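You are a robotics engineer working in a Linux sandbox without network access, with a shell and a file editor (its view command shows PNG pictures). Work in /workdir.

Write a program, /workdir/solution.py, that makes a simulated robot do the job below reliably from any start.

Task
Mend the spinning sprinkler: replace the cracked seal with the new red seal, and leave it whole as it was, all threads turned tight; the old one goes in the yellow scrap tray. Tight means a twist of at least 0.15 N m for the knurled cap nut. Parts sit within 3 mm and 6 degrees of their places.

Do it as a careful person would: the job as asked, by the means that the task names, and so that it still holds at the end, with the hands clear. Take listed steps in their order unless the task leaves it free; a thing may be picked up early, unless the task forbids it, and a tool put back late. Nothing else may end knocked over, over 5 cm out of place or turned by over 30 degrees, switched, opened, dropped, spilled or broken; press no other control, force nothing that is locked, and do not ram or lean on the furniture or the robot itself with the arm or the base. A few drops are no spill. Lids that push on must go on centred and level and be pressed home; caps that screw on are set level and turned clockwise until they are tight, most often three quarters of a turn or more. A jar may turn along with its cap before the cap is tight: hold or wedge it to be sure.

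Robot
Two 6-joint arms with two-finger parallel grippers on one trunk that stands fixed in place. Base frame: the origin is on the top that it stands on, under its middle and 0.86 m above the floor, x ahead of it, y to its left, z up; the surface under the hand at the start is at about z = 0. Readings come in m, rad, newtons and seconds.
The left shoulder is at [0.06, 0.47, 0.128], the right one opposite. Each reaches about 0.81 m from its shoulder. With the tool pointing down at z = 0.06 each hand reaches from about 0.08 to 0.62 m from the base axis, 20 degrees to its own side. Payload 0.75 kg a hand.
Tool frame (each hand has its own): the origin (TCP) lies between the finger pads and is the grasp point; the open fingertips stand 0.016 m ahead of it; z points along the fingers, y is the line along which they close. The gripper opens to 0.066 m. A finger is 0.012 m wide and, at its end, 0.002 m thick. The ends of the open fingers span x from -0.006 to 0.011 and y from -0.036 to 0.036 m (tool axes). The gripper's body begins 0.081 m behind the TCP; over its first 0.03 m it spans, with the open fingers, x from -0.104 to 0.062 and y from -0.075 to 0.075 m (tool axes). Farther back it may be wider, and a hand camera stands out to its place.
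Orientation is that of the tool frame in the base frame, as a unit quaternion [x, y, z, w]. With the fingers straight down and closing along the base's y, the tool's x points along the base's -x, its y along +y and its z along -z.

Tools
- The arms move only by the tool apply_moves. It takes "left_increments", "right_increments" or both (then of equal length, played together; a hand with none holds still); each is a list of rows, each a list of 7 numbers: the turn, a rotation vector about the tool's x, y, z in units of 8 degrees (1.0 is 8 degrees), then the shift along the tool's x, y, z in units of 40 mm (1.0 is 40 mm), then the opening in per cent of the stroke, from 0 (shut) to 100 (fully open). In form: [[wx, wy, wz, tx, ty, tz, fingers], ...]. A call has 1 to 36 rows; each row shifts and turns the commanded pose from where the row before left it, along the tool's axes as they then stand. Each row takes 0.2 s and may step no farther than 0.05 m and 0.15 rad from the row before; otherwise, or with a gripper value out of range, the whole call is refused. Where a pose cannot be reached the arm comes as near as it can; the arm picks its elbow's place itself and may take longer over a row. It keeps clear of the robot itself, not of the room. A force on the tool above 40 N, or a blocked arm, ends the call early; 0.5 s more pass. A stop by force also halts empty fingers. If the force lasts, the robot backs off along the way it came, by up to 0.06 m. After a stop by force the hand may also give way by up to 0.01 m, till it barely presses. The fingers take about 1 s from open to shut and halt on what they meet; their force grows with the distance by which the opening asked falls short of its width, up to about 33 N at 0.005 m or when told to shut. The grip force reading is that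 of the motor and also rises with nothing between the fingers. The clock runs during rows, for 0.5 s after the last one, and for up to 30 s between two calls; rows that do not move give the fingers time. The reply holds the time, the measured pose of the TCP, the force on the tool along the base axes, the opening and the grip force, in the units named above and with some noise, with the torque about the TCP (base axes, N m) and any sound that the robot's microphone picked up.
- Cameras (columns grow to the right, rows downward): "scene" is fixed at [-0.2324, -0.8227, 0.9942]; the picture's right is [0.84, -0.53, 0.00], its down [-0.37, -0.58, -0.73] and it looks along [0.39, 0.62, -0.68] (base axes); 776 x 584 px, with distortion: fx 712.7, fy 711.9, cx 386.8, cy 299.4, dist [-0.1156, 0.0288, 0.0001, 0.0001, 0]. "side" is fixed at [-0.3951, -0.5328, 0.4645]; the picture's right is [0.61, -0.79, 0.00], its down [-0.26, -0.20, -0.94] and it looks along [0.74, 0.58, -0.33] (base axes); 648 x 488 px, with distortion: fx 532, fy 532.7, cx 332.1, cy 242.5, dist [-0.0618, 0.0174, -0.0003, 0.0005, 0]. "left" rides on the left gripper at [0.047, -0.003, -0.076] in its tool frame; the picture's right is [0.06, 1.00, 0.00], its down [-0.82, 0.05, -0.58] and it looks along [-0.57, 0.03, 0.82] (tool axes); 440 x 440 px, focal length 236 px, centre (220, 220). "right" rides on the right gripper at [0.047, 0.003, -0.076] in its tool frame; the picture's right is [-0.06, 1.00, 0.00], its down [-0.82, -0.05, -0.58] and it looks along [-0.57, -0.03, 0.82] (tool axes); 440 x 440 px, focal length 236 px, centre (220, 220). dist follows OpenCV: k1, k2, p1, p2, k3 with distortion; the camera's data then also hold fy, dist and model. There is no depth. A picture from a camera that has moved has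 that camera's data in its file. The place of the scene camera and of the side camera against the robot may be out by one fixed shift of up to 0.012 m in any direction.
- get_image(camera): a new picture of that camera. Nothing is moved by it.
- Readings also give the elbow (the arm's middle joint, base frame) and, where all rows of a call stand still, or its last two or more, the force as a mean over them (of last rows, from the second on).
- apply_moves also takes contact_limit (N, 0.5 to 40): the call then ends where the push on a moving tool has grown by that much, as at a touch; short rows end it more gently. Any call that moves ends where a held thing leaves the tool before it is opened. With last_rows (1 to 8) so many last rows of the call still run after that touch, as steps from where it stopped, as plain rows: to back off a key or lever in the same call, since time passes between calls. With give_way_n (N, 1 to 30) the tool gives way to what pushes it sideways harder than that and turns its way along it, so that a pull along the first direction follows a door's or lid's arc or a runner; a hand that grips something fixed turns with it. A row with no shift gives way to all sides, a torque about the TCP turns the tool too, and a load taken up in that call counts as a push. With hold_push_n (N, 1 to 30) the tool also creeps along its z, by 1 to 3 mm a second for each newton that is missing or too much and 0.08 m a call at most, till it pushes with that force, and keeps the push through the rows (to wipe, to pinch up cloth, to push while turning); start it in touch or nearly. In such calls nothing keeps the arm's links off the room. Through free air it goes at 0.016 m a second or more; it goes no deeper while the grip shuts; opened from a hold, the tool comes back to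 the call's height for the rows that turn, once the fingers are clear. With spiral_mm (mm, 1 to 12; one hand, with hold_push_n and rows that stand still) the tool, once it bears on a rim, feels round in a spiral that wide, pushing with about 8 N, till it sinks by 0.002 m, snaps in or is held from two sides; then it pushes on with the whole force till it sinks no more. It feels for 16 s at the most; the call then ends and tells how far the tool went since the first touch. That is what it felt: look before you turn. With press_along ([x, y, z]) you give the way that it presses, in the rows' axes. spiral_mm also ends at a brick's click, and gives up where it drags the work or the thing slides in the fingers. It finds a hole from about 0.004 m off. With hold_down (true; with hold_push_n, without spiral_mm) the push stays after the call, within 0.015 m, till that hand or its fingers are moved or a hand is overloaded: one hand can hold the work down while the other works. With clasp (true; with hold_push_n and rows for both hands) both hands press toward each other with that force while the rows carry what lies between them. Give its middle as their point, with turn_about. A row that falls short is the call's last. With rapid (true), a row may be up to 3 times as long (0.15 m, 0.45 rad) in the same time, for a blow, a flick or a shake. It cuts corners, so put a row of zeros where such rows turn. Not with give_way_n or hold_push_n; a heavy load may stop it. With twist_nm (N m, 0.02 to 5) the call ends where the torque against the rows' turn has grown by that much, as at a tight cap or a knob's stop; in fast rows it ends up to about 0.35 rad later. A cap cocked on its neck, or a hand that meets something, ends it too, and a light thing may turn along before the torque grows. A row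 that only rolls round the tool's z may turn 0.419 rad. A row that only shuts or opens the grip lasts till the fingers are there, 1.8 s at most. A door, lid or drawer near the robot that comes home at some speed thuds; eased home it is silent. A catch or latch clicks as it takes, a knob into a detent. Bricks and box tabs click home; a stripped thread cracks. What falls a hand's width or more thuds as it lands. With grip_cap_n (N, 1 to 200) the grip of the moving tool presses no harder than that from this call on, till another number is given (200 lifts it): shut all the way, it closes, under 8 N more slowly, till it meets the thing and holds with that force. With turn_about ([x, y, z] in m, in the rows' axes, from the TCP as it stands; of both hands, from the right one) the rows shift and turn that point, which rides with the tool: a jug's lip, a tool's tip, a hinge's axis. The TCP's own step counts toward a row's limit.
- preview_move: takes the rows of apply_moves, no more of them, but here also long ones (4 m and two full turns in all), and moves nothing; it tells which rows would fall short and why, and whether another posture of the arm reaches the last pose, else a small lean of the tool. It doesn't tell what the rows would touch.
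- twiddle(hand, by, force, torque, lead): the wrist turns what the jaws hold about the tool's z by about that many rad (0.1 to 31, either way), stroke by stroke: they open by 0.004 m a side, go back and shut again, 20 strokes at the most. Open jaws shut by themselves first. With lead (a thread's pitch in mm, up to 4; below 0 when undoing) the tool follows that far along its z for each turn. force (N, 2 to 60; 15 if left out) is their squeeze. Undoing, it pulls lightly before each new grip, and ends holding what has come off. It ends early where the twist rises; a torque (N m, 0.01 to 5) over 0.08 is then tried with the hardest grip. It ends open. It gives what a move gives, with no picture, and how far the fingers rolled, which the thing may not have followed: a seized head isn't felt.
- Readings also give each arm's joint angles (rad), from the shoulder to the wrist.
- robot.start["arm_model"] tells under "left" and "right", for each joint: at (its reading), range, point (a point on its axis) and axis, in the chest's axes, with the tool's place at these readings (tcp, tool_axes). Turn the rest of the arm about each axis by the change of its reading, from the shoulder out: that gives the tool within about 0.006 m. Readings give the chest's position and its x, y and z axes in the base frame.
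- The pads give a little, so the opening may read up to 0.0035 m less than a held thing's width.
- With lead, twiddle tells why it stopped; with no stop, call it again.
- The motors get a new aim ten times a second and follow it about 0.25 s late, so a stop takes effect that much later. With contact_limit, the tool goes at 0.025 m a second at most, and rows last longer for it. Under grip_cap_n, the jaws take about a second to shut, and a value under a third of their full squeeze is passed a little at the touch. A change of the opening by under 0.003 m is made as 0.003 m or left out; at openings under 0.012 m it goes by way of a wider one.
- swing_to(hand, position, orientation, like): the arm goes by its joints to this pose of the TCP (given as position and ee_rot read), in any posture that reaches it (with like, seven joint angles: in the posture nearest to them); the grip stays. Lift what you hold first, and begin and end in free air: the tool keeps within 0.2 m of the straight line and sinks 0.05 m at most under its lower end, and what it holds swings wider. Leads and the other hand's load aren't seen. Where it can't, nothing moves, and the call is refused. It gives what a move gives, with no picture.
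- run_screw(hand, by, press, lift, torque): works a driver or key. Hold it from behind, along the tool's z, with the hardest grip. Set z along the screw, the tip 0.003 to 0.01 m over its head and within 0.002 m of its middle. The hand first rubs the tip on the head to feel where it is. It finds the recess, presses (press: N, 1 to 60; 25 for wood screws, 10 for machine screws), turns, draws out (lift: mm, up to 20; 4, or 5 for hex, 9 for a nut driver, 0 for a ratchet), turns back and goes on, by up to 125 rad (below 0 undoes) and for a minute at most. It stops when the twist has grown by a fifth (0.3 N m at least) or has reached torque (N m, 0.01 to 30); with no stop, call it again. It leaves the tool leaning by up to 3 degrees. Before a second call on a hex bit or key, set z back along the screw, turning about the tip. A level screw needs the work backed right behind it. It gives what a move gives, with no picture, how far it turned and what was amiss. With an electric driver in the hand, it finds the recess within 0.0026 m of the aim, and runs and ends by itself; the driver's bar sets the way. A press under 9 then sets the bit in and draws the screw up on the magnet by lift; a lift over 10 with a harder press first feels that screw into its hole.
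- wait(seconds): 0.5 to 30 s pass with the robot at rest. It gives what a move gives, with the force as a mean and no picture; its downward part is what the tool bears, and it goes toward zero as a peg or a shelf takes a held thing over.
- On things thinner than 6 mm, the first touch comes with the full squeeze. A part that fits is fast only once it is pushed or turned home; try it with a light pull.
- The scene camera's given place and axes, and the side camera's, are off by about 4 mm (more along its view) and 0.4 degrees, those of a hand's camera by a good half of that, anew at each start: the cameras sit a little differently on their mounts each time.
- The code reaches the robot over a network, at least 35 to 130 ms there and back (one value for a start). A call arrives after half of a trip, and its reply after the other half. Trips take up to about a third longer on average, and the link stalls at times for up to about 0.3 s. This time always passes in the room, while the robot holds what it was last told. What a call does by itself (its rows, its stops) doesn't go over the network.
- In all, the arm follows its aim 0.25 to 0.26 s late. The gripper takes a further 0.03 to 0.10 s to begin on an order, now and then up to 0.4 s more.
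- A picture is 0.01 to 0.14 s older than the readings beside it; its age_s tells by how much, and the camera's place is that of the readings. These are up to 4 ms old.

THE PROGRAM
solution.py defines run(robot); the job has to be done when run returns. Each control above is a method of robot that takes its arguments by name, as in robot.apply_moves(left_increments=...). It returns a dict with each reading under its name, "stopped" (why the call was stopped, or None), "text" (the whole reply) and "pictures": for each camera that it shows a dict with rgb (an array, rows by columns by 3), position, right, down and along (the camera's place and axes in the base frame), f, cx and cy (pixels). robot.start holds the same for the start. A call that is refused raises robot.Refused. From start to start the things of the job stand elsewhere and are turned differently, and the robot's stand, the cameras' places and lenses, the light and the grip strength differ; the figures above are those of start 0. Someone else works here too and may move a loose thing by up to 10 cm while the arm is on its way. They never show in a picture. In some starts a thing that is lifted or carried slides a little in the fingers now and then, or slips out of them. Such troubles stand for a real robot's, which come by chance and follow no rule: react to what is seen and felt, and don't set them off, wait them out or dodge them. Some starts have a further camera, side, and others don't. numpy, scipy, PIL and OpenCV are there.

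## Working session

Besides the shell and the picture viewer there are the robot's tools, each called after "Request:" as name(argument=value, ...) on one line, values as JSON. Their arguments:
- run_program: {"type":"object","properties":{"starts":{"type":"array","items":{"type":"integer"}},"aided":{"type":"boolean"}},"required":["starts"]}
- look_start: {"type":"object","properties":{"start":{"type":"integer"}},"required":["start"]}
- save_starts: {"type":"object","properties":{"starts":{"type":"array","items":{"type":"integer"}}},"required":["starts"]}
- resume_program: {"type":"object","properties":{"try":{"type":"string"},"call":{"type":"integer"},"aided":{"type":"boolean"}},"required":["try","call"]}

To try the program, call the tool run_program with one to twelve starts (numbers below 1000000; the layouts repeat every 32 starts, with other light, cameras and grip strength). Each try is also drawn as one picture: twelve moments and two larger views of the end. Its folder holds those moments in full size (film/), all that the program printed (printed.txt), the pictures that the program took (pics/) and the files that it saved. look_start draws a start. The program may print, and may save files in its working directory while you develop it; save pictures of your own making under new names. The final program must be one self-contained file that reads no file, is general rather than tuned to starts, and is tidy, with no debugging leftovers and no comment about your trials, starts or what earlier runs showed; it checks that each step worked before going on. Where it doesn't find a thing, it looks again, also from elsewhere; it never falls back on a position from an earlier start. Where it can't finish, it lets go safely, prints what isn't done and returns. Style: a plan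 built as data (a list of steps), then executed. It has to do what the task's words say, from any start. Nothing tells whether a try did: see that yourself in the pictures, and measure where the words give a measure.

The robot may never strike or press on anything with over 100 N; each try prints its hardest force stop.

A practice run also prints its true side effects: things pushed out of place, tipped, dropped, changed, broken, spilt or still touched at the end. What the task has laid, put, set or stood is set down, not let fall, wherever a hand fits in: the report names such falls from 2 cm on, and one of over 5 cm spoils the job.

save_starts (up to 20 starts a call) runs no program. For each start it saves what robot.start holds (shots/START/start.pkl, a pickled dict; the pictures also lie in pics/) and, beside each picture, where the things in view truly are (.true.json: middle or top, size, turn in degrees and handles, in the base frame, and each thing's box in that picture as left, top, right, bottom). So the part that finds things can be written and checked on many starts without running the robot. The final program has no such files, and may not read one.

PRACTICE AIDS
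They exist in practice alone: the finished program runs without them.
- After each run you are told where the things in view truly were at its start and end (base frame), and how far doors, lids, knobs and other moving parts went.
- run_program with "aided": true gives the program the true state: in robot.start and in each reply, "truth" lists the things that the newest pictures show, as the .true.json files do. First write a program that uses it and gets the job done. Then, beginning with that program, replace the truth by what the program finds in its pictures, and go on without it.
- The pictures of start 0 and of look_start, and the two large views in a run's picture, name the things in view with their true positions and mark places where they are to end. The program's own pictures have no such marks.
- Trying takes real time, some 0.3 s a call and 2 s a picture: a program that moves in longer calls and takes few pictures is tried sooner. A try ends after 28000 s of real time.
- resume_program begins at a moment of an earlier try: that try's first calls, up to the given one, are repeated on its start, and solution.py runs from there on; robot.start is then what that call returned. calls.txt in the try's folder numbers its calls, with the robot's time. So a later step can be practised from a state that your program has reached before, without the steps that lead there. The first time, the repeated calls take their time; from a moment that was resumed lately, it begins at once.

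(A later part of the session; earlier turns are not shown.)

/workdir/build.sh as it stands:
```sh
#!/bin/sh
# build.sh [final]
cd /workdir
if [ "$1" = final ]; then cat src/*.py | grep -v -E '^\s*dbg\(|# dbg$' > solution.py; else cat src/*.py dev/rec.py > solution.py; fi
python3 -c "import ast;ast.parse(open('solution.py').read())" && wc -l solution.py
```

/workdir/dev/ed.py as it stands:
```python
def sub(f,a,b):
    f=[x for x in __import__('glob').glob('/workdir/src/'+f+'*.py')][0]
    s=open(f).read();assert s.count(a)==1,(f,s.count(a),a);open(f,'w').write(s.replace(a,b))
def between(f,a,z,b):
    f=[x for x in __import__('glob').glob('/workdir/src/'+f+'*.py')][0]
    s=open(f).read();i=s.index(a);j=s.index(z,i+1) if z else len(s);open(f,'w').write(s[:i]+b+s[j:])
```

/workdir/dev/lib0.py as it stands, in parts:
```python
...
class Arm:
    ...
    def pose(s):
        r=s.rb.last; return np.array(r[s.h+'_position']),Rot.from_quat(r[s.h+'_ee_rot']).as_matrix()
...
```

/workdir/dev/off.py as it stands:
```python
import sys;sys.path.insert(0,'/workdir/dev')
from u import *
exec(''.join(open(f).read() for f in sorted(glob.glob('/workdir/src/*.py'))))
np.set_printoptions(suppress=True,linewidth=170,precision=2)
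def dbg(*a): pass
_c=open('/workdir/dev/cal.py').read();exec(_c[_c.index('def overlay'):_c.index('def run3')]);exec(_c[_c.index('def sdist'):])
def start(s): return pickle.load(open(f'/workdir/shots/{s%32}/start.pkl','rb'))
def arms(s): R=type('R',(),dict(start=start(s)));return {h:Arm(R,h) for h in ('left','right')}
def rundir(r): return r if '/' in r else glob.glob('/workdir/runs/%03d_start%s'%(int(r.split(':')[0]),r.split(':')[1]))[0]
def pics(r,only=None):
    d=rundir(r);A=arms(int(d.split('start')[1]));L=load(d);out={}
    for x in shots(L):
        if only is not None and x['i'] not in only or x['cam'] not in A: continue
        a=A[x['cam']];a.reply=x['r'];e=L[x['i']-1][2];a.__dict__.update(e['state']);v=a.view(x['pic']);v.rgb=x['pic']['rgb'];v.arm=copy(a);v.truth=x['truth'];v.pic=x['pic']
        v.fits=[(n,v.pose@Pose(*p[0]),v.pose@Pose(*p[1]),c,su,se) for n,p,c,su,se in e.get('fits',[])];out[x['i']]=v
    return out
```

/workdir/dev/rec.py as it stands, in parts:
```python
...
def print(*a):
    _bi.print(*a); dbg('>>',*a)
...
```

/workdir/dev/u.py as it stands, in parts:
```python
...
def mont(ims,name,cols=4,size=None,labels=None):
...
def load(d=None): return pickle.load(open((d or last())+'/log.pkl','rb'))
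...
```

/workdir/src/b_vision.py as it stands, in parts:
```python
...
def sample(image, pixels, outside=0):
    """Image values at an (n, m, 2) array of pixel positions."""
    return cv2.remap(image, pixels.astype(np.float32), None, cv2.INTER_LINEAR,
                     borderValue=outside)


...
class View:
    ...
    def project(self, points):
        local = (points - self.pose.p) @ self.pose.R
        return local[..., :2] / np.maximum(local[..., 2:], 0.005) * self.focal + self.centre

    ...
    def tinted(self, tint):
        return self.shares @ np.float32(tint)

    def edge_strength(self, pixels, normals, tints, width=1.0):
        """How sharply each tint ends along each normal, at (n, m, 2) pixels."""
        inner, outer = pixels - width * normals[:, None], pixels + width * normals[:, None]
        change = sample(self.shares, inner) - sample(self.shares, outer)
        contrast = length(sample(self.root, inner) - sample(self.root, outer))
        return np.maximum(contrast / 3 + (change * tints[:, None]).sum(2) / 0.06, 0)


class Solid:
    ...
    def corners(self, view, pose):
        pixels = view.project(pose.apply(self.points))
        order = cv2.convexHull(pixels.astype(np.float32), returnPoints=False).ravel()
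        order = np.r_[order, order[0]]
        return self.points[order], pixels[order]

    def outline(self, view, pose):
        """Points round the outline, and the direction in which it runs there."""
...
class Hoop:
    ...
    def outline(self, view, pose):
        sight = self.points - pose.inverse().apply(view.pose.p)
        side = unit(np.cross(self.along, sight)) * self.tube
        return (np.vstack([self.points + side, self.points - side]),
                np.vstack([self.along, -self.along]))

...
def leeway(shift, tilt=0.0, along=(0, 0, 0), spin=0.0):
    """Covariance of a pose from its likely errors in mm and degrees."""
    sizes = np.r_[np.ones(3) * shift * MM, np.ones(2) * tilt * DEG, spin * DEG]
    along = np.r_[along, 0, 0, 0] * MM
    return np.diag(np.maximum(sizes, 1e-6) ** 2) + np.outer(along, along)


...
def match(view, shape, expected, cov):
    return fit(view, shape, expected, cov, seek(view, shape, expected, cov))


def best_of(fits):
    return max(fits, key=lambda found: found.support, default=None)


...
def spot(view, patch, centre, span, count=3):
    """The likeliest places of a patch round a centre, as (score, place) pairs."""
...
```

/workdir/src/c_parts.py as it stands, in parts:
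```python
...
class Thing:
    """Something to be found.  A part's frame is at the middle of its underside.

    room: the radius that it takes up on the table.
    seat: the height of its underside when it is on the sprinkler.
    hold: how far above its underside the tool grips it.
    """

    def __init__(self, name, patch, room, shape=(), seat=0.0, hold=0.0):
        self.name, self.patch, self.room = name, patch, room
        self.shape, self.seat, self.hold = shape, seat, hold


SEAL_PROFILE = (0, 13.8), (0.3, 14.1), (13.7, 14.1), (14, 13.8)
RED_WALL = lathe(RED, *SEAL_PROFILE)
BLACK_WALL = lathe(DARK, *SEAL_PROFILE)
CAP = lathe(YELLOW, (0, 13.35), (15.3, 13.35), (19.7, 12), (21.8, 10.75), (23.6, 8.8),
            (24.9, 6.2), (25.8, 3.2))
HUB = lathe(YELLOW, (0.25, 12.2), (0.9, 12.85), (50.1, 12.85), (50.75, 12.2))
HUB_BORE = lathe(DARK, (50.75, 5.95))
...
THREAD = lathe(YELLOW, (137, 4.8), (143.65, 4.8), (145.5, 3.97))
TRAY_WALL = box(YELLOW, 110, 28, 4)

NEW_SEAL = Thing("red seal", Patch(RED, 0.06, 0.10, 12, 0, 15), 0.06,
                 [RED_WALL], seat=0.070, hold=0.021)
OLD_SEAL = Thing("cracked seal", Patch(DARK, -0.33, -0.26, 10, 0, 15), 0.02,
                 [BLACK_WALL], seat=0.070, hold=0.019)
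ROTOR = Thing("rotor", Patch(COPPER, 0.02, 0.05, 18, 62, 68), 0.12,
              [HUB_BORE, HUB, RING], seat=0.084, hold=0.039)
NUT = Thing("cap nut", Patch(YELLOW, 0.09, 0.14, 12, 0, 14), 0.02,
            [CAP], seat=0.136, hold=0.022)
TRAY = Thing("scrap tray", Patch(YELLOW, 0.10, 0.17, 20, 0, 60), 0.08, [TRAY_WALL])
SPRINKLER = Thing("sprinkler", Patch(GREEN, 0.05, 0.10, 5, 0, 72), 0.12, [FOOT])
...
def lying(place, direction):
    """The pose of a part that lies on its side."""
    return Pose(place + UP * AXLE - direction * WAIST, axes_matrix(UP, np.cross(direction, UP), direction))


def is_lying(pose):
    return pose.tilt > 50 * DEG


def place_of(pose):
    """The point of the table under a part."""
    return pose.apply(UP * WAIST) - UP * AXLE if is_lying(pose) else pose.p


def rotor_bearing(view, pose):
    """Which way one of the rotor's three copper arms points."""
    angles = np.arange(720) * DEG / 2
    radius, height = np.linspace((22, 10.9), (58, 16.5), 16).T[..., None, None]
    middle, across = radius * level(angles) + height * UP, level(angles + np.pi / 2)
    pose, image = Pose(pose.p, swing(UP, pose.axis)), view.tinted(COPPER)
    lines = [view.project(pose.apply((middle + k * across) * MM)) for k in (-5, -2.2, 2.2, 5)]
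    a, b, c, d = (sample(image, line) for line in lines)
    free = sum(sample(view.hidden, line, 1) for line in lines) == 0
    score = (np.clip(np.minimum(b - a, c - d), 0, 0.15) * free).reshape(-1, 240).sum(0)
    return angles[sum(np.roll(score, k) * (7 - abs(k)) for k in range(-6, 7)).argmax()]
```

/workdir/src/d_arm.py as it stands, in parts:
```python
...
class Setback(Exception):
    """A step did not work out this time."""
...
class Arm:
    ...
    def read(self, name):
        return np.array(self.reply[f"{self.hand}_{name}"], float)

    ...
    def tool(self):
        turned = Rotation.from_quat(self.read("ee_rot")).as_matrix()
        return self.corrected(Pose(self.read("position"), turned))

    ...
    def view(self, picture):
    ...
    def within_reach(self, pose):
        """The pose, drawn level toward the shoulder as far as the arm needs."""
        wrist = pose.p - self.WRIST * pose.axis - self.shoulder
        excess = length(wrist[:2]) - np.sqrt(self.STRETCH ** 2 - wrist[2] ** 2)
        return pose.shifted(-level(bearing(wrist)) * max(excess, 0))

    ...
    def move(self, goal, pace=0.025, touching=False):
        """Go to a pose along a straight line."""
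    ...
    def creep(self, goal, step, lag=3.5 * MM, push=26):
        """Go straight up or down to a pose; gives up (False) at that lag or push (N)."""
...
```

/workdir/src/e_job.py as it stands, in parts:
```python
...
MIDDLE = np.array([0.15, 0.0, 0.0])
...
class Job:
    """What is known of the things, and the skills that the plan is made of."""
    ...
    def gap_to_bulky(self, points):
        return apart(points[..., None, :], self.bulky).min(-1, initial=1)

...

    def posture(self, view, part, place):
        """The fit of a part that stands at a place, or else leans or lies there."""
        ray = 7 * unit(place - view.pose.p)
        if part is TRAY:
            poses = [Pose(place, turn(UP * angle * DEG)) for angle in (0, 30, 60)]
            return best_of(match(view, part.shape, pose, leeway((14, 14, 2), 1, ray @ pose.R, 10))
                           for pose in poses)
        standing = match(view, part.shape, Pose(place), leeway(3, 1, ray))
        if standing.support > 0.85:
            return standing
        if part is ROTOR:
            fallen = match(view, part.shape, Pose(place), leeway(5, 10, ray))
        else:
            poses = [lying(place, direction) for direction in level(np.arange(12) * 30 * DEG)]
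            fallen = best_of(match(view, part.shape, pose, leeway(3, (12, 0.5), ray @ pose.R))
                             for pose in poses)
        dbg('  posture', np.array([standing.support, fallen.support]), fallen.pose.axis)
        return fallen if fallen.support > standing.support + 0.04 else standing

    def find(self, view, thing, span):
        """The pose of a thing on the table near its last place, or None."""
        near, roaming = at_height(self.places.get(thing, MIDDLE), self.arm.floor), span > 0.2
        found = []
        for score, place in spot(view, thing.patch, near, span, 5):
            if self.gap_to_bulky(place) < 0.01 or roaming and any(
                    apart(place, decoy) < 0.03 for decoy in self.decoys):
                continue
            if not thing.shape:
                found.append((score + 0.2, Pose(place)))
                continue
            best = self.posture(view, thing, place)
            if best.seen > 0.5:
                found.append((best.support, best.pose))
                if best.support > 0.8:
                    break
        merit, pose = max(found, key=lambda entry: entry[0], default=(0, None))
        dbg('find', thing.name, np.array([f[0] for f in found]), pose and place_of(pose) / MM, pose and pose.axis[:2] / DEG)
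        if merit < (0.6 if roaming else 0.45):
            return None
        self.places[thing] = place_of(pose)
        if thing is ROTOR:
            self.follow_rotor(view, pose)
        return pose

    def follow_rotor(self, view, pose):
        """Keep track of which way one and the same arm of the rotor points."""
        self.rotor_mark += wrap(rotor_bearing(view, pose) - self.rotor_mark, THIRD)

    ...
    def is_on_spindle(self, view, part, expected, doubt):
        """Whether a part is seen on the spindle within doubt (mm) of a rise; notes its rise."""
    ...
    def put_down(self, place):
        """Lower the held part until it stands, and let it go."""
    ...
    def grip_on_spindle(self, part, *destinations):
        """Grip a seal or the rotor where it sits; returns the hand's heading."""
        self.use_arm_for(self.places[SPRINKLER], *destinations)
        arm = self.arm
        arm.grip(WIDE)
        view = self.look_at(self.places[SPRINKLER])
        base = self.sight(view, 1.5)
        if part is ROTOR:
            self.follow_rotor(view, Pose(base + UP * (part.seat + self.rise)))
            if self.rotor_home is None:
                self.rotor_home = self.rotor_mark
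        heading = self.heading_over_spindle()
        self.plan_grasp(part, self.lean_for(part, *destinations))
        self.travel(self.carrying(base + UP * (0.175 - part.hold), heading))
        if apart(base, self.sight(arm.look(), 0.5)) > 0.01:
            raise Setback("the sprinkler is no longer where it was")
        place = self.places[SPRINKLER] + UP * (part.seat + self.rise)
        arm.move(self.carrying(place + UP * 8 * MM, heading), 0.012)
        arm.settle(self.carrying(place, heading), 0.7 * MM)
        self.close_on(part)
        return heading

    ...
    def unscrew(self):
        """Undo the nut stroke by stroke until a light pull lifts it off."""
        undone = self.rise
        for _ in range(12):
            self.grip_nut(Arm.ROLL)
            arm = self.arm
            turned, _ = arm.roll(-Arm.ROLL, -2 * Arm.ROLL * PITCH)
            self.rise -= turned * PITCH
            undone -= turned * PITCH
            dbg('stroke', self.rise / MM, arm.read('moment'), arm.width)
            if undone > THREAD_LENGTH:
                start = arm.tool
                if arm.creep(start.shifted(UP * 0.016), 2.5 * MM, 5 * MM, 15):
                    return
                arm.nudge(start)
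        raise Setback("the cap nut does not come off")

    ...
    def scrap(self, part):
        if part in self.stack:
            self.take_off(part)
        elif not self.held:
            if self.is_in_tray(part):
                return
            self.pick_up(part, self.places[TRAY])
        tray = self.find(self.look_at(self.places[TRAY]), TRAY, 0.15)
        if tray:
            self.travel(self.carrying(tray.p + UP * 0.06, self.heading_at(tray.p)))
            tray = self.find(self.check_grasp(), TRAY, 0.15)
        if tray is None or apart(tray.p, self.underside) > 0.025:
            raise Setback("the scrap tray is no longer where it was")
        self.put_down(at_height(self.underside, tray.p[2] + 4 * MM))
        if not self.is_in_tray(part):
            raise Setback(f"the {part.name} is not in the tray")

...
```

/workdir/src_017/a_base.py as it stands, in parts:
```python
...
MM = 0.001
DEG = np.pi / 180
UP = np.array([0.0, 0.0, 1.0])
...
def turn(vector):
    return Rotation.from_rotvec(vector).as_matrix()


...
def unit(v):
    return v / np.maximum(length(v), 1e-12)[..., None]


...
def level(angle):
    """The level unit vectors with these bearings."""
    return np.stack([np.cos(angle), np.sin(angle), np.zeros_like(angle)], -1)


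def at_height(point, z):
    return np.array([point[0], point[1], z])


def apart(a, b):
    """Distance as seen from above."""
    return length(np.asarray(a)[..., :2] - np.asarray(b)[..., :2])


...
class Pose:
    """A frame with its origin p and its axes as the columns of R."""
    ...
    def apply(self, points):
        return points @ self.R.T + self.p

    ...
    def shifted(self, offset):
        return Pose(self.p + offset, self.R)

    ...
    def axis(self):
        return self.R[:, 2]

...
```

View /workdir/v.png

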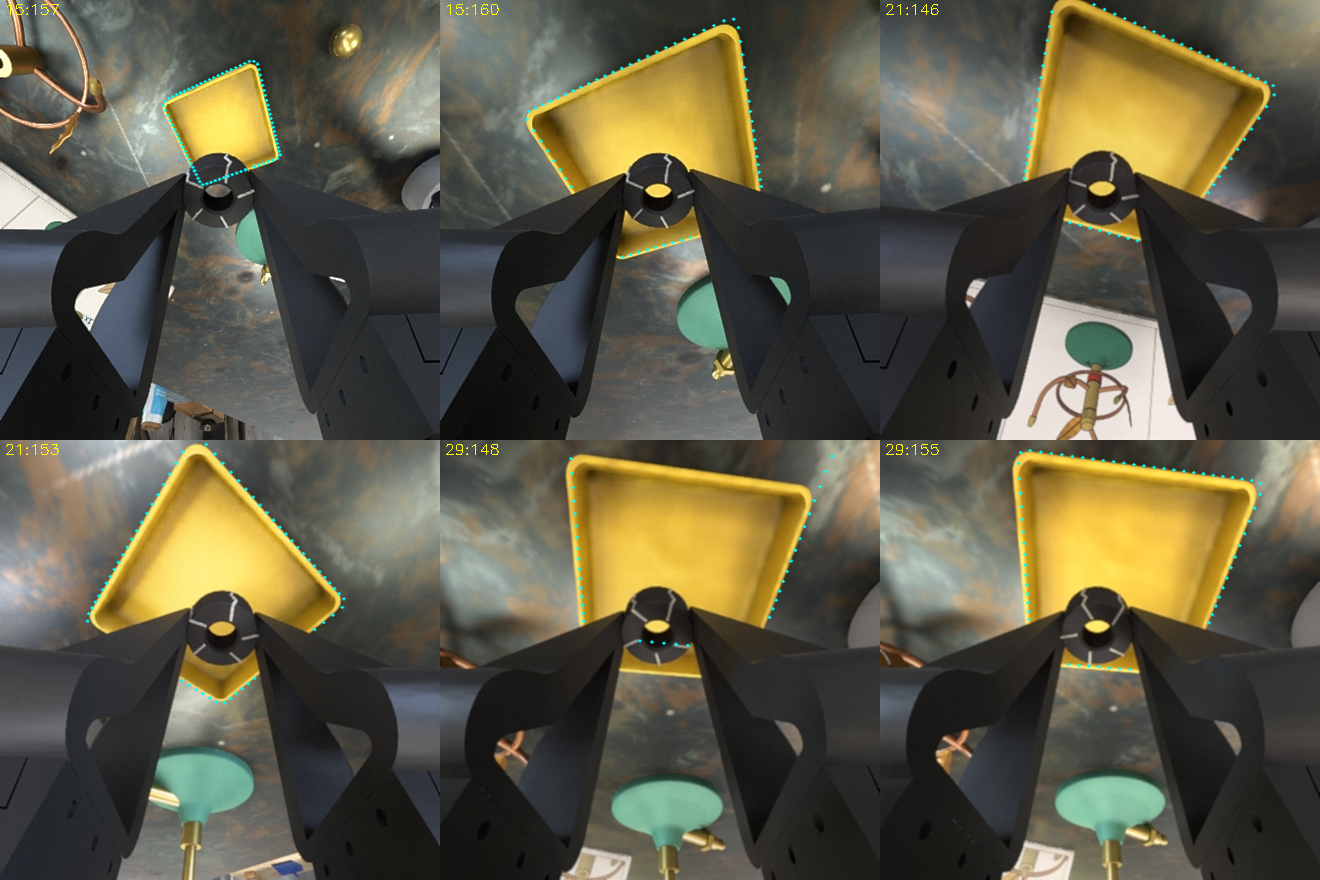

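```bash
cd /workdir && sed -i 's/box(YELLOW, 110, 28, 4)/box(YELLOW, 108, 28, 7)/' src/c_parts.py && cat > /tmp/fp.py <<'EOF'
exec(open('/workdir/dev/off.py').read())
import re
from multiprocessing import Pool
cv2.setNumThreads(1)
TH={'cap nut':NUT,'red seal':NEW_SEAL,'cracked seal':OLD_SEAL}
def job(d):
    txt=open(d+'/dbg.txt').read();out=[]
    calls=sorted({int(c) for c in re.findall(r'\[(\d+)\] find ',txt)})
    P=pics(d,calls);far=[c for c in P if P[c].pose.p[2]>0.25 and c>30];near=[c for c in P if P[c].pose.p[2]<0.25]
    for c in far[:3]+far[3:][-4:]+near[-3:]:
        v=P[c]
        T={t['name']:t for t in v.truth or [] if 'centre' in t}
        for n,th in TH.items():
            t=[x for k,x in T.items() if n in k and x['foot_top_z'][0]<0.01]
            for s,q in spot(v,th.patch,at_height(v.tool.p,v.arm.floor),0.3 if c in far else 0.06,4):
                if any('leaflet' in k and apart(x['centre'],q)<0.2 for k,x in T.items()) or q[0]<-0.15 or q[0]>0.6 or abs(q[1])>0.6: continue
                f=Job.posture(None,v,th,q)
                if f.seen<=0.5: continue
                p=place_of(f.pose)
                what=min(T.values(),key=lambda x:apart(x['centre'],p),default=None)
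                what=what['name'] if what and apart(what['centre'],p)<0.13 else 'table'
                out.append((d[-11:],c,n,c in far,bool(t and apart(t[0]['centre'],p)<0.025),float(s),float(f.support),bool(is_lying(f.pose)),what,(p[2]-v.arm.floor)/MM))
    return out
with Pool(2) as p: R=sum(p.map(job,sorted(glob.glob('/workdir/runs/01[67]_start*'))+['/workdir/runs/018_start29']),[])
pickle.dump(R,open('/tmp/fp.pkl','wb'))
for n in TH:
  for far in (True,False):
    A=[r for r in R if r[2]==n and r[3]==far]
    best={}
    for r in A:
        if r[4] and r[5]+r[6]>best.get(r[:2],(0,0,0))[0]+best.get(r[:2],(0,0,0))[1]: best[r[:2]]=(r[5],r[6],r[0][-2:])
    T=sorted(best.values(),key=lambda x:x[0]*.5+x[1]);F=sorted([r for r in A if not r[4]],key=lambda r:-r[5]*.5-r[6])
    print(n,far,len(T),len(F));print('  T',*[f'({a:.2f} {b:.2f} {c})' for a,b,c in T[:8]]);print('  F',*[f"({r[5]:.2f} {r[6]:.2f} {'L' if r[7] else 'S'} {r[8].split()[-1]} z{r[9]:.0f})" for r in F[:12]])
EOF
OMP_NUM_THREADS=1 python3 /tmp/fp.py
```

```text
cap nut True 51 382
  T (0.47 0.74 25) (0.48 0.76 29) (0.41 0.81 21) (0.46 0.81 21) (0.42 0.85 21) (0.49 0.83 t5) (0.43 0.88 20) (0.53 0.84 18)
  F (0.78 1.00 S seal z3) (0.75 1.00 S seal z7) (0.77 0.96 S seal z5) (0.67 1.00 S seal z-1) (0.66 1.00 S seal z7) (0.56 1.00 S seal z6) (0.52 1.00 S seal z3) (0.51 1.00 S seal z2) (0.50 1.00 S seal z7) (0.49 1.00 S seal z7) (0.46 1.00 S seal z8) (0.66 0.87 L foot z0)
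cap nut False 41 99
  T (0.54 0.75 20) (0.43 0.84 25) (0.19 0.98 t7) (0.58 0.80 11) (0.80 0.70 17) (0.46 0.89 21) (0.23 1.00 t7) (0.72 0.81 18)
  F (0.57 0.68 L tray z0) (0.51 0.70 L tray z-5) (0.54 0.67 L tray z-1) (0.63 0.58 L rotor z10) (0.64 0.57 L rotor z10) (0.70 0.53 L rotor z13) (0.69 0.52 L rotor z10) (0.48 0.60 L rotor z12) (0.50 0.57 S rotor z0) (0.46 0.58 L rotor z12) (0.64 0.49 S rotor z-4) (0.28 0.67 L rotor z15)
red seal True 24 5
  T (0.34 0.40 29) (0.76 0.65 t9) (0.75 0.75 19) (0.31 1.00 14) (0.31 1.00 11) (0.72 0.80 19) (0.36 1.00 19) (0.40 1.00 t5)
  F (0.39 0.60 L foot z2) (0.34 0.57 L rotor z-0) (0.12 0.50 L rotor z-1) (0.13 0.45 L foot z-0) (0.14 0.30 L foot z0)
red seal False 0 0
  T
  F
cracked seal True 49 397
  T (0.32 0.50 10) (0.38 0.55 10) (0.52 0.75 19) (0.50 0.89 23) (0.48 0.93 22) (0.52 0.92 24) (0.48 0.94 23) (0.53 0.92 17)
  F (0.72 1.00 S seal z5) (0.62 0.97 S tray z3) (0.60 0.97 S tray z3) (0.57 0.97 S tray z2) (0.79 0.81 L foot z-2) (0.46 0.90 L seal z-0) (0.74 0.65 S table z-1) (0.62 0.70 L foot z2) (0.55 0.71 L rotor z1) (0.56 0.70 S table z-0) (0.75 0.60 S table z-1) (0.53 0.70 L foot z1)
cracked seal False 4 240
  T (0.29 0.51 10) (0.27 0.53 10) (0.30 0.55 10) (0.46 0.79 29)
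  F (0.49 0.67 L rotor z-7) (0.62 0.59 L rotor z-5) (0.52 0.63 L rotor z-4) (0.44 0.67 L rotor z-6) (0.48 0.62 L rotor z-1) (0.64 0.54 L rotor z-5) (0.42 0.64 L rotor z-7) (0.47 0.60 L rotor z-7) (0.48 0.57 L rotor z5) (0.27 0.57 L tray z0) (0.40 0.50 L rotor z2) (0.26 0.56 S nut z-0)
```

```bash
cd /workdir && python3 - <<'EOF'
s=open('/tmp/fp.py').read()
s=s.replace("                out.append((","                m=np.zeros_like(v.hidden);cv2.fillPoly(m,[np.rint(th.shape[0].corners(v,f.pose)[1]).astype(np.int32)],1);m=(m>0)&(v.hidden==0);col=np.median(v.shares[m],0);tab=np.median(v.shares[:200][v.hidden[:200]==0],0)\n                out.append((").replace("(p[2]-v.arm.floor)/MM))","(p[2]-v.arm.floor)/MM,col,tab,np.std(v.shares[m][:,3])))")
s=s[:s.index("for n in TH:\n  for far")]
open('/tmp/fp.py','w').write(s)
EOF
OMP_NUM_THREADS=1 python3 /tmp/fp.py; cat > /tmp/fp2.py <<'EOF'
import pickle,numpy as np
np.set_printoptions(suppress=True,linewidth=170,precision=2)
R=pickle.load(open('/tmp/fp.pkl','rb'))
def ft(r): c,t=r[10],r[11];return [c[0]-c[1],c[1]-c[2],c[3],c[3]/t[3],r[12]]
for n in ('cap nut','red seal','cracked seal'):
    A=[r for r in R if r[2]==n];T=np.array([ft(r) for r in A if r[4] and r[6]>0.72]);print(n,len(T),'R-G G-B bright rel std');print(np.percentile(T,[0,5,50,95,100],axis=0).T)
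    for w in sorted({r[8] for r in A}):
        F=np.array([ft(r) for r in A if not r[4] and r[6]>0.58 and r[8]==w])
        if len(F): print('   F',w,len(F),*np.percentile(F,[0,50,100],axis=0).T)
EOF
python3 /tmp/fp2.py
```

```text
cap nut 149 R-G G-B bright rel std
[[ 0.02  0.03  0.04  0.06  0.07]
 [ 0.09  0.13  0.15  0.16  0.17]
 [ 8.02  8.85 10.24 11.9  12.78]
 [ 0.86  1.    1.11  1.29  1.39]
 [ 1.94  2.09  2.32  2.59  2.72]]
   F cracked seal 1 [0.08 0.08 0.08] [0.25 0.25 0.25] [9.78 9.78 9.78] [1.15 1.15 1.15] [1.57 1.57 1.57]
   F red seal 17 [0.18 0.24 0.33] [0.05 0.06 0.07] [ 9.41 12.06 13.08] [1.1  1.29 1.37] [1.07 1.25 2.38]
   F sprinkler foot 16 [-0.06 -0.02  0.07] [0.11 0.17 0.19] [ 6.99  9.02 11.55] [0.84 0.99 1.19] [0.97 1.91 2.68]
   F sprinkler rotor 36 [0.01 0.08 0.18] [0.09 0.16 0.19] [ 5.46 10.22 14.06] [0.72 1.08 1.61] [1.   2.11 4.19]
   F yellow scrap tray 9 [0.01 0.12 0.12] [0.14 0.23 0.26] [ 9.02  9.5  10.51] [0.94 1.1  1.13] [1.75 1.85 3.93]
red seal 35 R-G G-B bright rel std
[[ 0.13  0.14  0.24  0.33  0.33]
 [ 0.04  0.05  0.06  0.07  0.07]
 [ 9.42  9.42 12.13 13.6  13.67]
 [ 1.09  1.15  1.3   1.38  1.38]
 [ 1.01  1.08  1.28  2.02  2.48]]
   F sprinkler foot 1 [0.2 0.2 0.2] [0.12 0.12 0.12] [9.26 9.26 9.26] [0.92 0.92 0.92] [1.49 1.49 1.49]
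cracked seal 49 R-G G-B bright rel std
[[-0.    0.01  0.02  0.04  0.05]
 [ 0.01  0.03  0.05  0.07  0.09]
 [ 7.52  7.58  8.99 10.48 10.92]
 [ 0.81  0.89  0.94  1.07  1.1 ]
 [ 1.43  1.56  2.12  2.56  2.68]]
   F knurled cap nut 1 [0.01 0.01 0.01] [0.05 0.05 0.05] [9.43 9.43 9.43] [0.86 0.86 0.86] [1.15 1.15 1.15]
   F red seal 2 [0.27 0.28 0.29] [0.06 0.06 0.07] [ 9.42 10.48 11.54] [1.13 1.25 1.38] [1.17 1.83 2.49]
   F sprinkler foot 16 [-0.05 -0.03  0.01] [0.03 0.18 0.2 ] [ 6.73  9.26 10.07] [0.84 0.98 1.05] [0.84 1.61 2.6 ]
   F sprinkler rotor 17 [0.   0.05 0.17] [0.01 0.05 0.2 ] [6.41 8.04 9.98] [0.68 0.88 1.1 ] [1.2  1.49 2.28]
   F table 3 [-0.    0.02  0.02] [0.02 0.04 0.05] [8.65 9.21 9.91] [0.86 0.94 0.97] [1.03 1.06 1.11]
   F yellow scrap tray 4 [0.01 0.01 0.08] [0.02 0.02 0.24] [8.72 9.42 9.76] [0.85 1.01 1.03] [2.33 2.77 3.07]
```

```bash
cd /workdir && cat > /tmp/e.py <<'EOF'
exec(open('/workdir/dev/ed.py').read())
sub('b','''    def edge_strength(''','''    def hue(self, piece, pose):
        """By how much red outweighs green, and green blue, inside a piece's outline."""
        inside = 0.7 * piece.points + 0.3 * piece.points.mean(0)
        shares = sample(self.shares, self.project(pose.apply(inside))[None])[0]
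        return -np.diff(np.median(shares[:, :3], 0))

    def edge_strength(''')
between('c','    hold: how far','SEAL_PROFILE','''    hold: how far above its underside the tool grips it.
    hues: the least and the most that its hue may be.
    """

    def __init__(self, name, patch, room, shape, seat=0.0, hold=0.0, hues=(-1, 1)):
        self.name, self.patch, self.room, self.shape = name, patch, room, shape
        self.seat, self.hold, self.hues = seat, hold, hues

    def has_its_hue(self, view, pose):
        hue = view.hue(self.shape[0], pose)
        return (np.clip(hue, *self.hues) == hue).all()


''')
sub('c','seat=0.070, hold=0.021)','seat=0.070, hold=0.021, hues=[(0.09, -1), (1, 0.14)])')
sub('c','seat=0.070, hold=0.019)','seat=0.070, hold=0.019, hues=[(-1, -1), (0.09, 0.13)])')
sub('c','seat=0.136, hold=0.022)','seat=0.136, hold=0.022, hues=[(-0.02, 0.07), (0.14, 1)])')
between('e','    def posture(','    def follow_rotor','''    def find(self, view, thing, span):
        """The pose of a thing on the table near its last place, or None."""
        near, roaming = at_height(self.places.get(thing, MIDDLE), self.arm.floor), span > 0.2
        places = [near] if thing in (TRAY, ROTOR) and not roaming else []
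        places += [place for _, place in spot(view, thing.patch, near, span, 5)
                   if self.gap_to_bulky(place) > 0.01
                   and not (roaming and any(apart(place, decoy) < 0.03 for decoy in self.decoys))]
        lookalikes = [self.places[other] for other in (SPRINKLER, ROTOR)
                      if other in self.places and thing not in (TRAY, ROTOR)]
        pose, merit = None, 0.6 if roaming else 0.45
        for place in places:
            found = posture(view, thing, place)
            support = found.support - 0.2 * any(apart(place, other) < 0.125 for other in lookalikes)
            dbg('  candidate', place[:2] / MM, np.array(found[1:]), view.hue(thing.shape[0], found.pose), int(found.pose.tilt / DEG))
            if support > merit and found.seen > 0.55 and thing.has_its_hue(view, found.pose):
                pose, merit = found.pose, support
            if merit > 0.8:
                break
        dbg('find', thing.name, np.array([merit]), pose and place_of(pose) / MM, pose and pose.axis[:2] / DEG)
        if pose:
            self.places[thing] = place_of(pose)
            if thing is ROTOR:
                self.follow_rotor(view, pose)
        return pose

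''')
sub('c','def rotor_bearing(','''def posture(view, thing, place):
    """The fit of a thing that stands at a place, or else leans or lies there."""
    ray = 7 * unit(place - view.pose.p)
    if thing is TRAY:
        poses = [Pose(place, turn(UP * angle * DEG)) for angle in (0, 30, 60)]
        return best_of(match(view, thing.shape, pose, leeway((14, 14, 2), 1, ray @ pose.R, 10))
                       for pose in poses)
    standing = match(view, thing.shape, Pose(place), leeway(3, 1, ray))
    if standing.support > (0.6 if thing is ROTOR else 0.85):
        return standing
    if thing is ROTOR:
        fallen = match(view, thing.shape, Pose(place), leeway(5, 10, ray))
    else:
        poses = [lying(place, direction) for direction in level(np.arange(12) * 30 * DEG)]
        fallen = best_of(match(view, thing.shape, pose, leeway(3, (12, 0.5), ray @ pose.R))
                         for pose in poses)
    return fallen if fallen.support > standing.support + 0.04 else standing


def rotor_bearing(''')
sub('e','''                if arm.creep(start.shifted(UP * 0.016), 2.5 * MM, 5 * MM, 15):
                    return
''','''                if arm.creep(start.shifted(UP * 8 * MM), 2.5 * MM, 5 * MM, 15):
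                    return arm.move(arm.within_reach(start.shifted(UP * 0.02)), 0.01)
''')
sub('e','''            raise Setback("the sprinkler is no longer where it was")
        self.is_on_spindle(view, NUT''','''            raise Setback("the hand is not over the spindle")
        self.is_on_spindle(view, NUT''')
sub('e','apart(tray.p, self.underside) > 0.025','apart(tray.p, self.underside) > 0.02')
sub('e','self.put_down(at_height(self.underside, tray.p[2] + 4 * MM))','self.put_down(at_height(tray.p, self.arm.floor + 4 * MM))')
EOF
python3 /tmp/e.py; ./build.sh; python3 dev/fake.py 300 2>&1 | tail -3
```

```text
1527 solution.py
    s.start=pickle.load(open(f'/workdir/shots/{n}/start.pkl','rb'));s.r=dict(s.start,text='',stopped=None);s.r.pop('pictures')
                        ~~~~^^^^^^^^^^^^^^^^^^^^^^^^^^^^^^^^^^^^^^
FileNotFoundError: [Errno 2] No such file or directory: '/workdir/shots/300/start.pkl'
```

Request:
run_program(starts=[8,28,29,30,31], aided=true)

```text
start 8: the program ran to its end; ended at 1420 s after 921 calls; force stops 0; side effects: none; picture: runs/019_start8/film.png
truly, at the start (base frame, m): sprinkler foot middle [0.341, -0.043, 0.073], turned -88.0 degrees; red seal middle [0.04, 0.128, 0.011], turned -115.0 degrees; sprinkler rotor middle [0.327, -0.042, 0.125], turned -88.0 degrees; knurled cap nut middle [0.336, -0.043, 0.149], turned -88.0 degrees; cracked seal middle [0.336, -0.043, 0.077], turned -88.0 degrees; yellow scrap tray top [0.307, -0.236, 0.004], turned -76.0 degrees; yellow scrap tray middle [0.307, -0.236, 0.014], turned -76.0 degrees; sprinkler leaflet middle [0.591, -0.221, 0.133], turned -101.0 degrees; spares dish middle [0.04, 0.128, 0.004], turned -115.0 degrees
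truly, at the end (base frame, m): sprinkler foot middle [0.335, -0.044, 0.073], turned -88.0 degrees; red seal middle [0.33, -0.044, 0.077], turned -64.0 degrees; sprinkler rotor middle [0.322, -0.043, 0.125], turned -86.0 degrees; knurled cap nut middle [0.329, -0.044, 0.149], turned -102.0 degrees; cracked seal middle [0.305, -0.237, 0.011], turned -98.0 degrees; yellow scrap tray top [0.307, -0.236, 0.004], turned -76.0 degrees; yellow scrap tray middle [0.307, -0.236, 0.014], turned -76.0 degrees; sprinkler leaflet middle [0.591, -0.221, 0.133], turned -101.0 degrees
screw the cap nut tight: the cap nut does not run down its thread
screw the cap nut tight: the cap nut does not run down its thread
screw the cap nut tight: the right arm was stopped: stopped in row 3 (right hand): the held thing left the tool; the commanded pose is now the measured one
The sprinkler is mended.

start 28: the program ran to its end; ended at 518 s after 292 calls; force stops 0; side effects: none; picture: runs/019_start28/film.png
truly, at the start (base frame, m): sprinkler foot middle [0.324, 0.004, 0.073], turned -84.0 degrees; red seal middle [0.168, 0.079, 0.011], turned -100.0 degrees; sprinkler rotor middle [0.311, 0.004, 0.125], turned -84.0 degrees; knurled cap nut middle [0.319, 0.004, 0.149], turned -84.0 degrees; cracked seal middle [0.319, 0.004, 0.077], turned -84.0 degrees; yellow scrap tray top [0.152, -0.133, 0.004], turned -108.0 degrees; sprinkler leaflet middle [0.45, -0.346, 0.133], turned -100.0 degrees; yellow scrap tray middle [0.152, -0.133, 0.014], turned -108.0 degrees; spares dish middle [0.168, 0.079, 0.004], turned -100.0 degrees
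truly, at the end (base frame, m): sprinkler foot middle [0.321, 0.004, 0.073], turned -81.0 degrees; red seal middle [0.168, 0.079, 0.011], turned -100.0 degrees; sprinkler rotor middle [-0.053, -0.204, 0.041], turned -135.0 degrees; knurled cap nut middle [0.185, -0.28, 0.013], turned -115.0 degrees; cracked seal middle [0.229, -0.231, 0.007], turned -54.0 degrees; yellow scrap tray top [0.152, -0.133, 0.004], turned -108.0 degrees; sprinkler leaflet middle [0.45, -0.346, 0.133], turned -100.0 degrees; yellow scrap tray middle [0.152, -0.133, 0.014], turned -108.0 degrees; spares dish middle [0.168, 0.079, 0.004], turned -100.0 degrees
put the cracked seal in the scrap tray: the scrap tray is no longer where it was
put the cracked seal in the scrap tray: the scrap tray is no longer where it was
put the cracked seal in the scrap tray: the cracked seal is no longer where it was
put the cracked seal in the scrap tray: the cracked seal is no longer where it was
put the cracked seal in the scrap tray: the cracked seal cannot be made out
put the cracked seal in the scrap tray: the cracked seal is no longer where it was
Not done: put the cracked seal in the scrap tray; fit the red seal; put the rotor back; screw the cap nut tight; look the sprinkler over

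start 29: the program ran to its end; ended at 673 s after 467 calls; force stops 0; side effects: none; picture: runs/019_start29/film.png
truly, at the start (base frame, m): sprinkler foot middle [0.325, -0.029, 0.073], turned -47.0 degrees; red seal middle [0.136, 0.115, 0.011], turned -86.0 degrees; sprinkler rotor middle [0.314, -0.037, 0.125], turned -47.0 degrees; knurled cap nut middle [0.321, -0.033, 0.149], turned -47.0 degrees; cracked seal middle [0.321, -0.033, 0.077], turned -47.0 degrees; yellow scrap tray top [0.063, -0.168, 0.004], turned -68.0 degrees; spares dish middle [0.136, 0.115, 0.004], turned -86.0 degrees; sprinkler leaflet middle [0.588, -0.217, 0.133], turned -94.0 degrees; yellow scrap tray middle [0.063, -0.168, 0.014], turned -68.0 degrees
truly, at the end (base frame, m): sprinkler foot middle [0.318, -0.031, 0.073], turned -41.0 degrees; red seal middle [0.315, -0.036, 0.077], turned -72.0 degrees; sprinkler rotor middle [0.308, -0.041, 0.125], turned -42.0 degrees; knurled cap nut middle [0.315, -0.035, 0.149], turned -92.0 degrees; cracked seal middle [0.064, -0.167, 0.011], turned -64.0 degrees; yellow scrap tray top [0.063, -0.168, 0.004], turned -68.0 degrees; yellow scrap tray middle [0.063, -0.168, 0.014], turned -68.0 degrees; sprinkler leaflet middle [0.588, -0.217, 0.133], turned -94.0 degrees; spares dish middle [0.136, 0.115, 0.004], turned -86.0 degrees
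screw the cap nut tight: the right arm was stopped: stopped in row 6 (right hand): the held thing left the tool; the commanded pose is now the measured one
The sprinkler is mended.

start 30: the program ran to its end; ended at 639 s after 435 calls; force stops 0; side effects: none; picture: runs/019_start30/film.png
truly, at the start (base frame, m): sprinkler foot middle [0.353, 0.012, 0.073], turned -90.0 degrees; red seal middle [0.208, 0.163, 0.011], turned -79.0 degrees; sprinkler rotor middle [0.34, 0.013, 0.125], turned -90.0 degrees; knurled cap nut middle [0.348, 0.012, 0.149], turned -90.0 degrees; cracked seal middle [0.348, 0.012, 0.077], turned -90.0 degrees; yellow scrap tray top [0.112, -0.122, 0.004], turned -113.0 degrees; spares dish middle [0.208, 0.163, 0.004], turned -79.0 degrees; sprinkler leaflet middle [0.593, -0.263, 0.133], turned -95.0 degrees; yellow scrap tray middle [0.112, -0.122, 0.014], turned -113.0 degrees
truly, at the end (base frame, m): sprinkler foot middle [0.346, 0.01, 0.073], turned -96.0 degrees; red seal middle [0.34, 0.011, 0.077], turned -76.0 degrees; sprinkler rotor middle [0.333, 0.013, 0.125], turned -99.0 degrees; knurled cap nut middle [0.34, 0.011, 0.149], turned -36.0 degrees; cracked seal middle [0.112, -0.12, 0.011], turned -113.0 degrees; yellow scrap tray top [0.112, -0.121, 0.004], turned -113.0 degrees; spares dish middle [0.207, 0.162, 0.004], turned -78.0 degrees; sprinkler leaflet middle [0.593, -0.263, 0.133], turned -95.0 degrees; yellow scrap tray middle [0.112, -0.121, 0.014], turned -113.0 degrees
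unscrew the cap nut and set it aside: the hand is not over the spindle
The sprinkler is mended.

start 31: the program ran to its end; ended at 647 s after 441 calls; force stops 0; side effects: none; picture: runs/019_start31/film.png
truly, at the start (base frame, m): sprinkler foot middle [0.304, 0.117, 0.073], turned -75.0 degrees; red seal middle [0.037, 0.126, 0.011], turned -73.0 degrees; sprinkler rotor middle [0.29, 0.115, 0.125], turned -75.0 degrees; knurled cap nut middle [0.299, 0.116, 0.149], turned -75.0 degrees; cracked seal middle [0.299, 0.116, 0.077], turned -75.0 degrees; yellow scrap tray top [0.152, -0.067, 0.004], turned -59.0 degrees; sprinkler leaflet middle [0.547, -0.353, 0.133], turned -98.0 degrees
truly, at the end (base frame, m): sprinkler foot middle [0.306, 0.117, 0.073], turned -76.0 degrees; red seal middle [0.301, 0.116, 0.077], turned -56.0 degrees; sprinkler rotor middle [0.292, 0.115, 0.125], turned -76.0 degrees; knurled cap nut middle [0.3, 0.116, 0.149], turned -157.0 degrees; cracked seal middle [0.151, -0.068, 0.011], turned -99.0 degrees; yellow scrap tray top [0.152, -0.069, 0.004], turned -59.0 degrees; sprinkler leaflet middle [0.547, -0.353, 0.133], turned -98.0 degrees
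The sprinkler is mended.
```

```bash
cd /workdir && awk '/===== put the cracked/{f=1} /===== fit/{f=0} f' runs/019_start28/dbg.txt | grep -vE "creep|free|held" | cut -c1-150 | sed -n 5,62p; python3 dev/show.py 19:28:$(grep -E "find (scrap|crack)" runs/019_start28/dbg.txt | sed -E 's/^\[([0-9]+)\].*/\1/' | awk '$1>30' | sed -n '1p;2p;4p;5p;7p;8p' | paste -sd,) 440 -
```

```text
[137] TRUE crasea 315 1 158 -82 1 |
[140] TRUE crasea 141 -167 213 -68 8 |
[140]   candidate [ 155.65 -143.61] [0.8  0.88] [0.07 0.18] 0
[140]   candidate [ 153.65 -153.61] [0.8  0.88] [0.07 0.18] 0
[140]   candidate [ 205.65 -185.61] [0.23 0.88] [-0.    0.01] 0
[140]   candidate [  97.65 -129.61] [0.22 0.85] [-0.    0.04] 0
[140] find scrap tray [0.8] [ 157.44 -142.48   -1.69] [-0.02  0.02]
[140] stance [0. 8.] 0.074
[143] TRUE crasea 150 -130 63 -69 1 |
[143]   candidate [ 157.44 -142.48] [1.   0.38] [0.07 0.18] 0
[143]   candidate [ 155.44 -156.48] [1.   0.39] [0.07 0.22] 0
[143]   candidate [ 207.44 -188.48] [0.25 0.25] [-0. -0.] 0
[143]   candidate [  95.44 -152.48] [0.17 0.23] [0.01 0.08] 0
[143] find scrap tray [0.45] None None
[143] >> put the cracked seal in the scrap tray: the scrap tray is no longer where it was
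[143] ===== put the cracked seal in the scrap tray 245.3
[147] TRUE crasea 141 -167 218 -69 7 |
[147]   candidate [ 157.44 -142.48] [0.77 0.89] [0.07 0.18] 0
[147]   candidate [ 155.44 -152.48] [0.77 0.89] [0.07 0.18] 0
[147]   candidate [  99.44 -128.48] [0.2  0.86] [-0.    0.04] 0
[147]   candidate [ 211.44 -176.48] [0.26 0.88] [-0.01  0.01] 0
[147] find scrap tray [0.77] [ 157.45 -142.13   -1.89] [0.02 0.06]
[147] stance [0. 8.] 0.074
[150] TRUE crasea 148 -129 58 -69 1 |
[150]   candidate [ 157.45 -142.13] [0.94 0.4 ] [0.07 0.17] 0
[150]   candidate [ 155.45 -156.13] [1.   0.39] [0.07 0.2 ] 0
[150]   candidate [ 207.45 -188.13] [0.05 0.28] [-0.    0.05] 0
[150]   candidate [  95.45 -156.13] [0.17 0.15] [0.02 0.04] 0
[150] find scrap tray [0.45] None None
[150] >> put the cracked seal in the scrap tray: the scrap tray is no longer where it was
[150] ===== put the cracked seal in the scrap tray 256.4
[151] parking cracked seal [ 0.23 -0.24  0.  ] [0.01 0.19 0.15 0.03 0.09 0.   0.22 0.   0.1 ]
[151] stance [34.  8.] 0.033
[168] TRUE crasea 229 -231 0 -54 0 |
[168]   candidate [ 157.45 -142.13] [0.76 1.  ] [0.07 0.2 ] 0
[168]   candidate [ 159.45 -140.13] [0.75 1.  ] [0.07 0.2 ] 0
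[168]   candidate [183.45 -84.13] [0.4 1. ] [0.05 0.19] 0
[168] find scrap tray [0.76] [ 157.75 -142.2    -2.52] [0.04 0.11]
[169] in tray [(np.float32(0.13856208), array([ 0.14, -0.2 , -0.  ]))]
[171]   candidate [ 243.18 -210.16] [0.32 1.  ] [0.01 0.02] 89
[171]   candidate [ 207.56 -105.16] [0.41 0.77] [0.09 0.23] 0
[171]   candidate [ 228.18 -242.04] [0.5 1. ] [0.01 0.01] 89
[171]   candidate [ 209.43 -197.04] [0.35 1.  ] [0.01 0.04] 90
[171]   candidate [ 205.68 -305.79] [0.18 1.  ] [-0.01  0.01] 90
[171] find cracked seal [0.5] [ 228.85 -242.23   -2.69] [-48.53 -30.46]
[172] stance [-201.38  -25.     40.  ] 0.036
[175]   candidate [ 246.98 -214.73] [0.2 1. ] [0.   0.02] 90
[175]   candidate [ 241.35 -269.1 ] [0.15 0.95] [-0.01  0.02] 90
[175]   candidate [ 201.98 -270.98] [0.17 1.  ] [-0.01  0.04] 89
[175]   candidate [ 215.1 -224.1] [0.21 1.  ] [0.   0.04] 89
[175]   candidate [ 239.48 -231.6 ] [0.3 1. ] [0.   0.01] 90
[175] find cracked seal [0.45] None None
[175] >> put the cracked seal in the scrap tray: the cracked seal is no longer where it was
[175] ===== put the cracked seal in the scrap tray 299.5
[183]   candidate [ 157.75 -142.2 ] [0.94 1.  ] [0.07 0.2 ] 0
[183] find scrap tray [0.94] [ 157.54 -142.69   -3.98] [0.08 0.02]
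[184] in tray [(np.float32(0.13178441), array([ 0.14, -0.2 , -0.  ]))]
[186]   candidate [ 243.85 -210.35] [0.25 1.  ] [0.   0.01] 0
```

View /workdir/v.png

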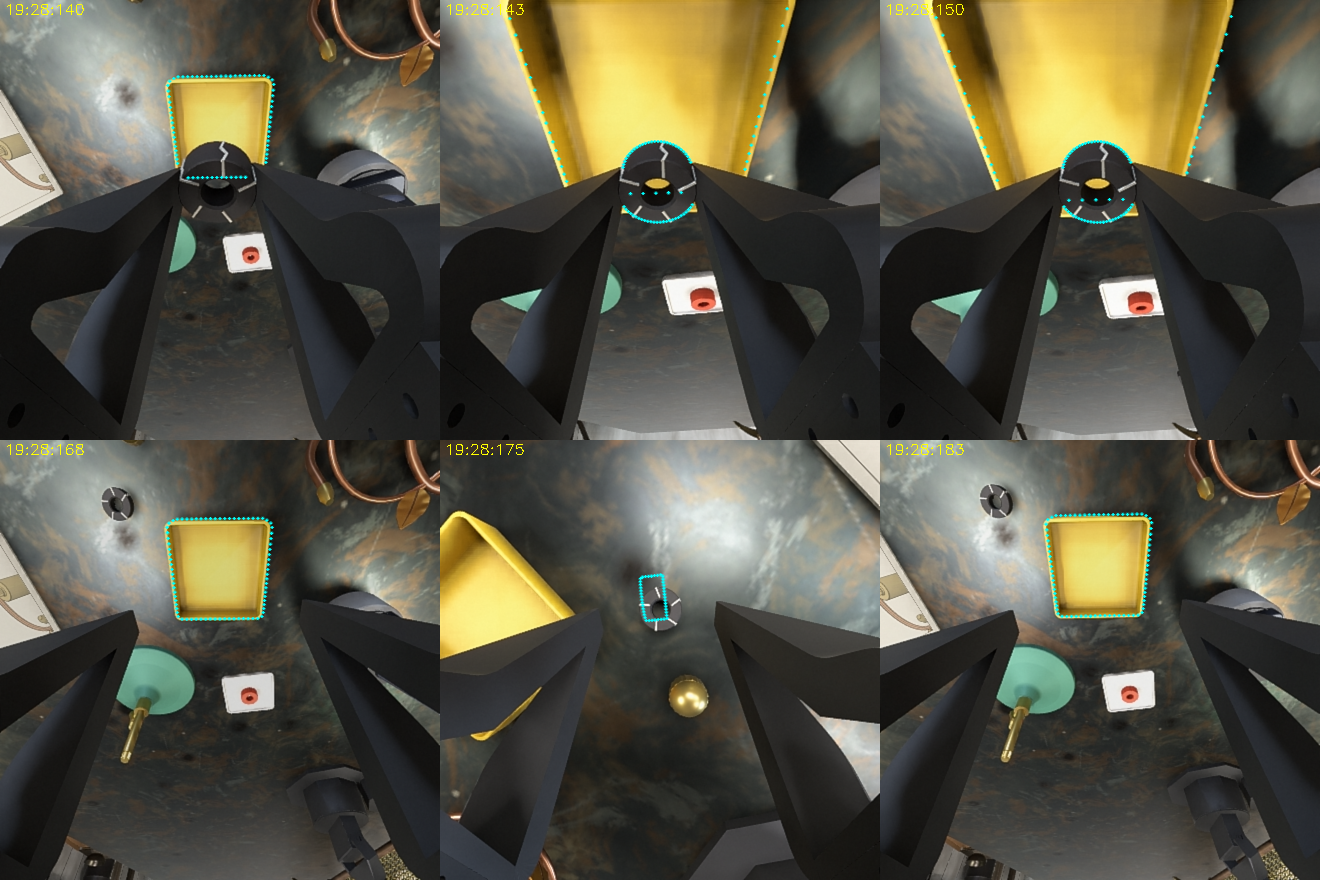

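```bash
cd /workdir && cat > /tmp/ch.py <<'EOF'
exec(open('/workdir/dev/off.py').read())
ims=[];lab=[]
for r,c in (('19:28',171),('19:28',175),('16:10',205),('16:10',209)):
    v=pics(r,[c])[c]
    for t,lo,hi in (((0,-1,1,0),-.08,.04),((0,-1,1,-.01),-.2,-.03)):
        a=np.uint8(np.clip((v.tinted(t)-lo)/(hi-lo),0,1)*255);ims.append(np.dstack([a]*3)[20:240,110:330].copy());lab.append(f'{r}:{c}')
    ims.append(v.rgb[20:240,110:330].copy());lab.append('')
mont(ims,'/workdir/v.png',6,None,lab)
EOF
python3 /tmp/ch.py
```

```text
(no output)
```

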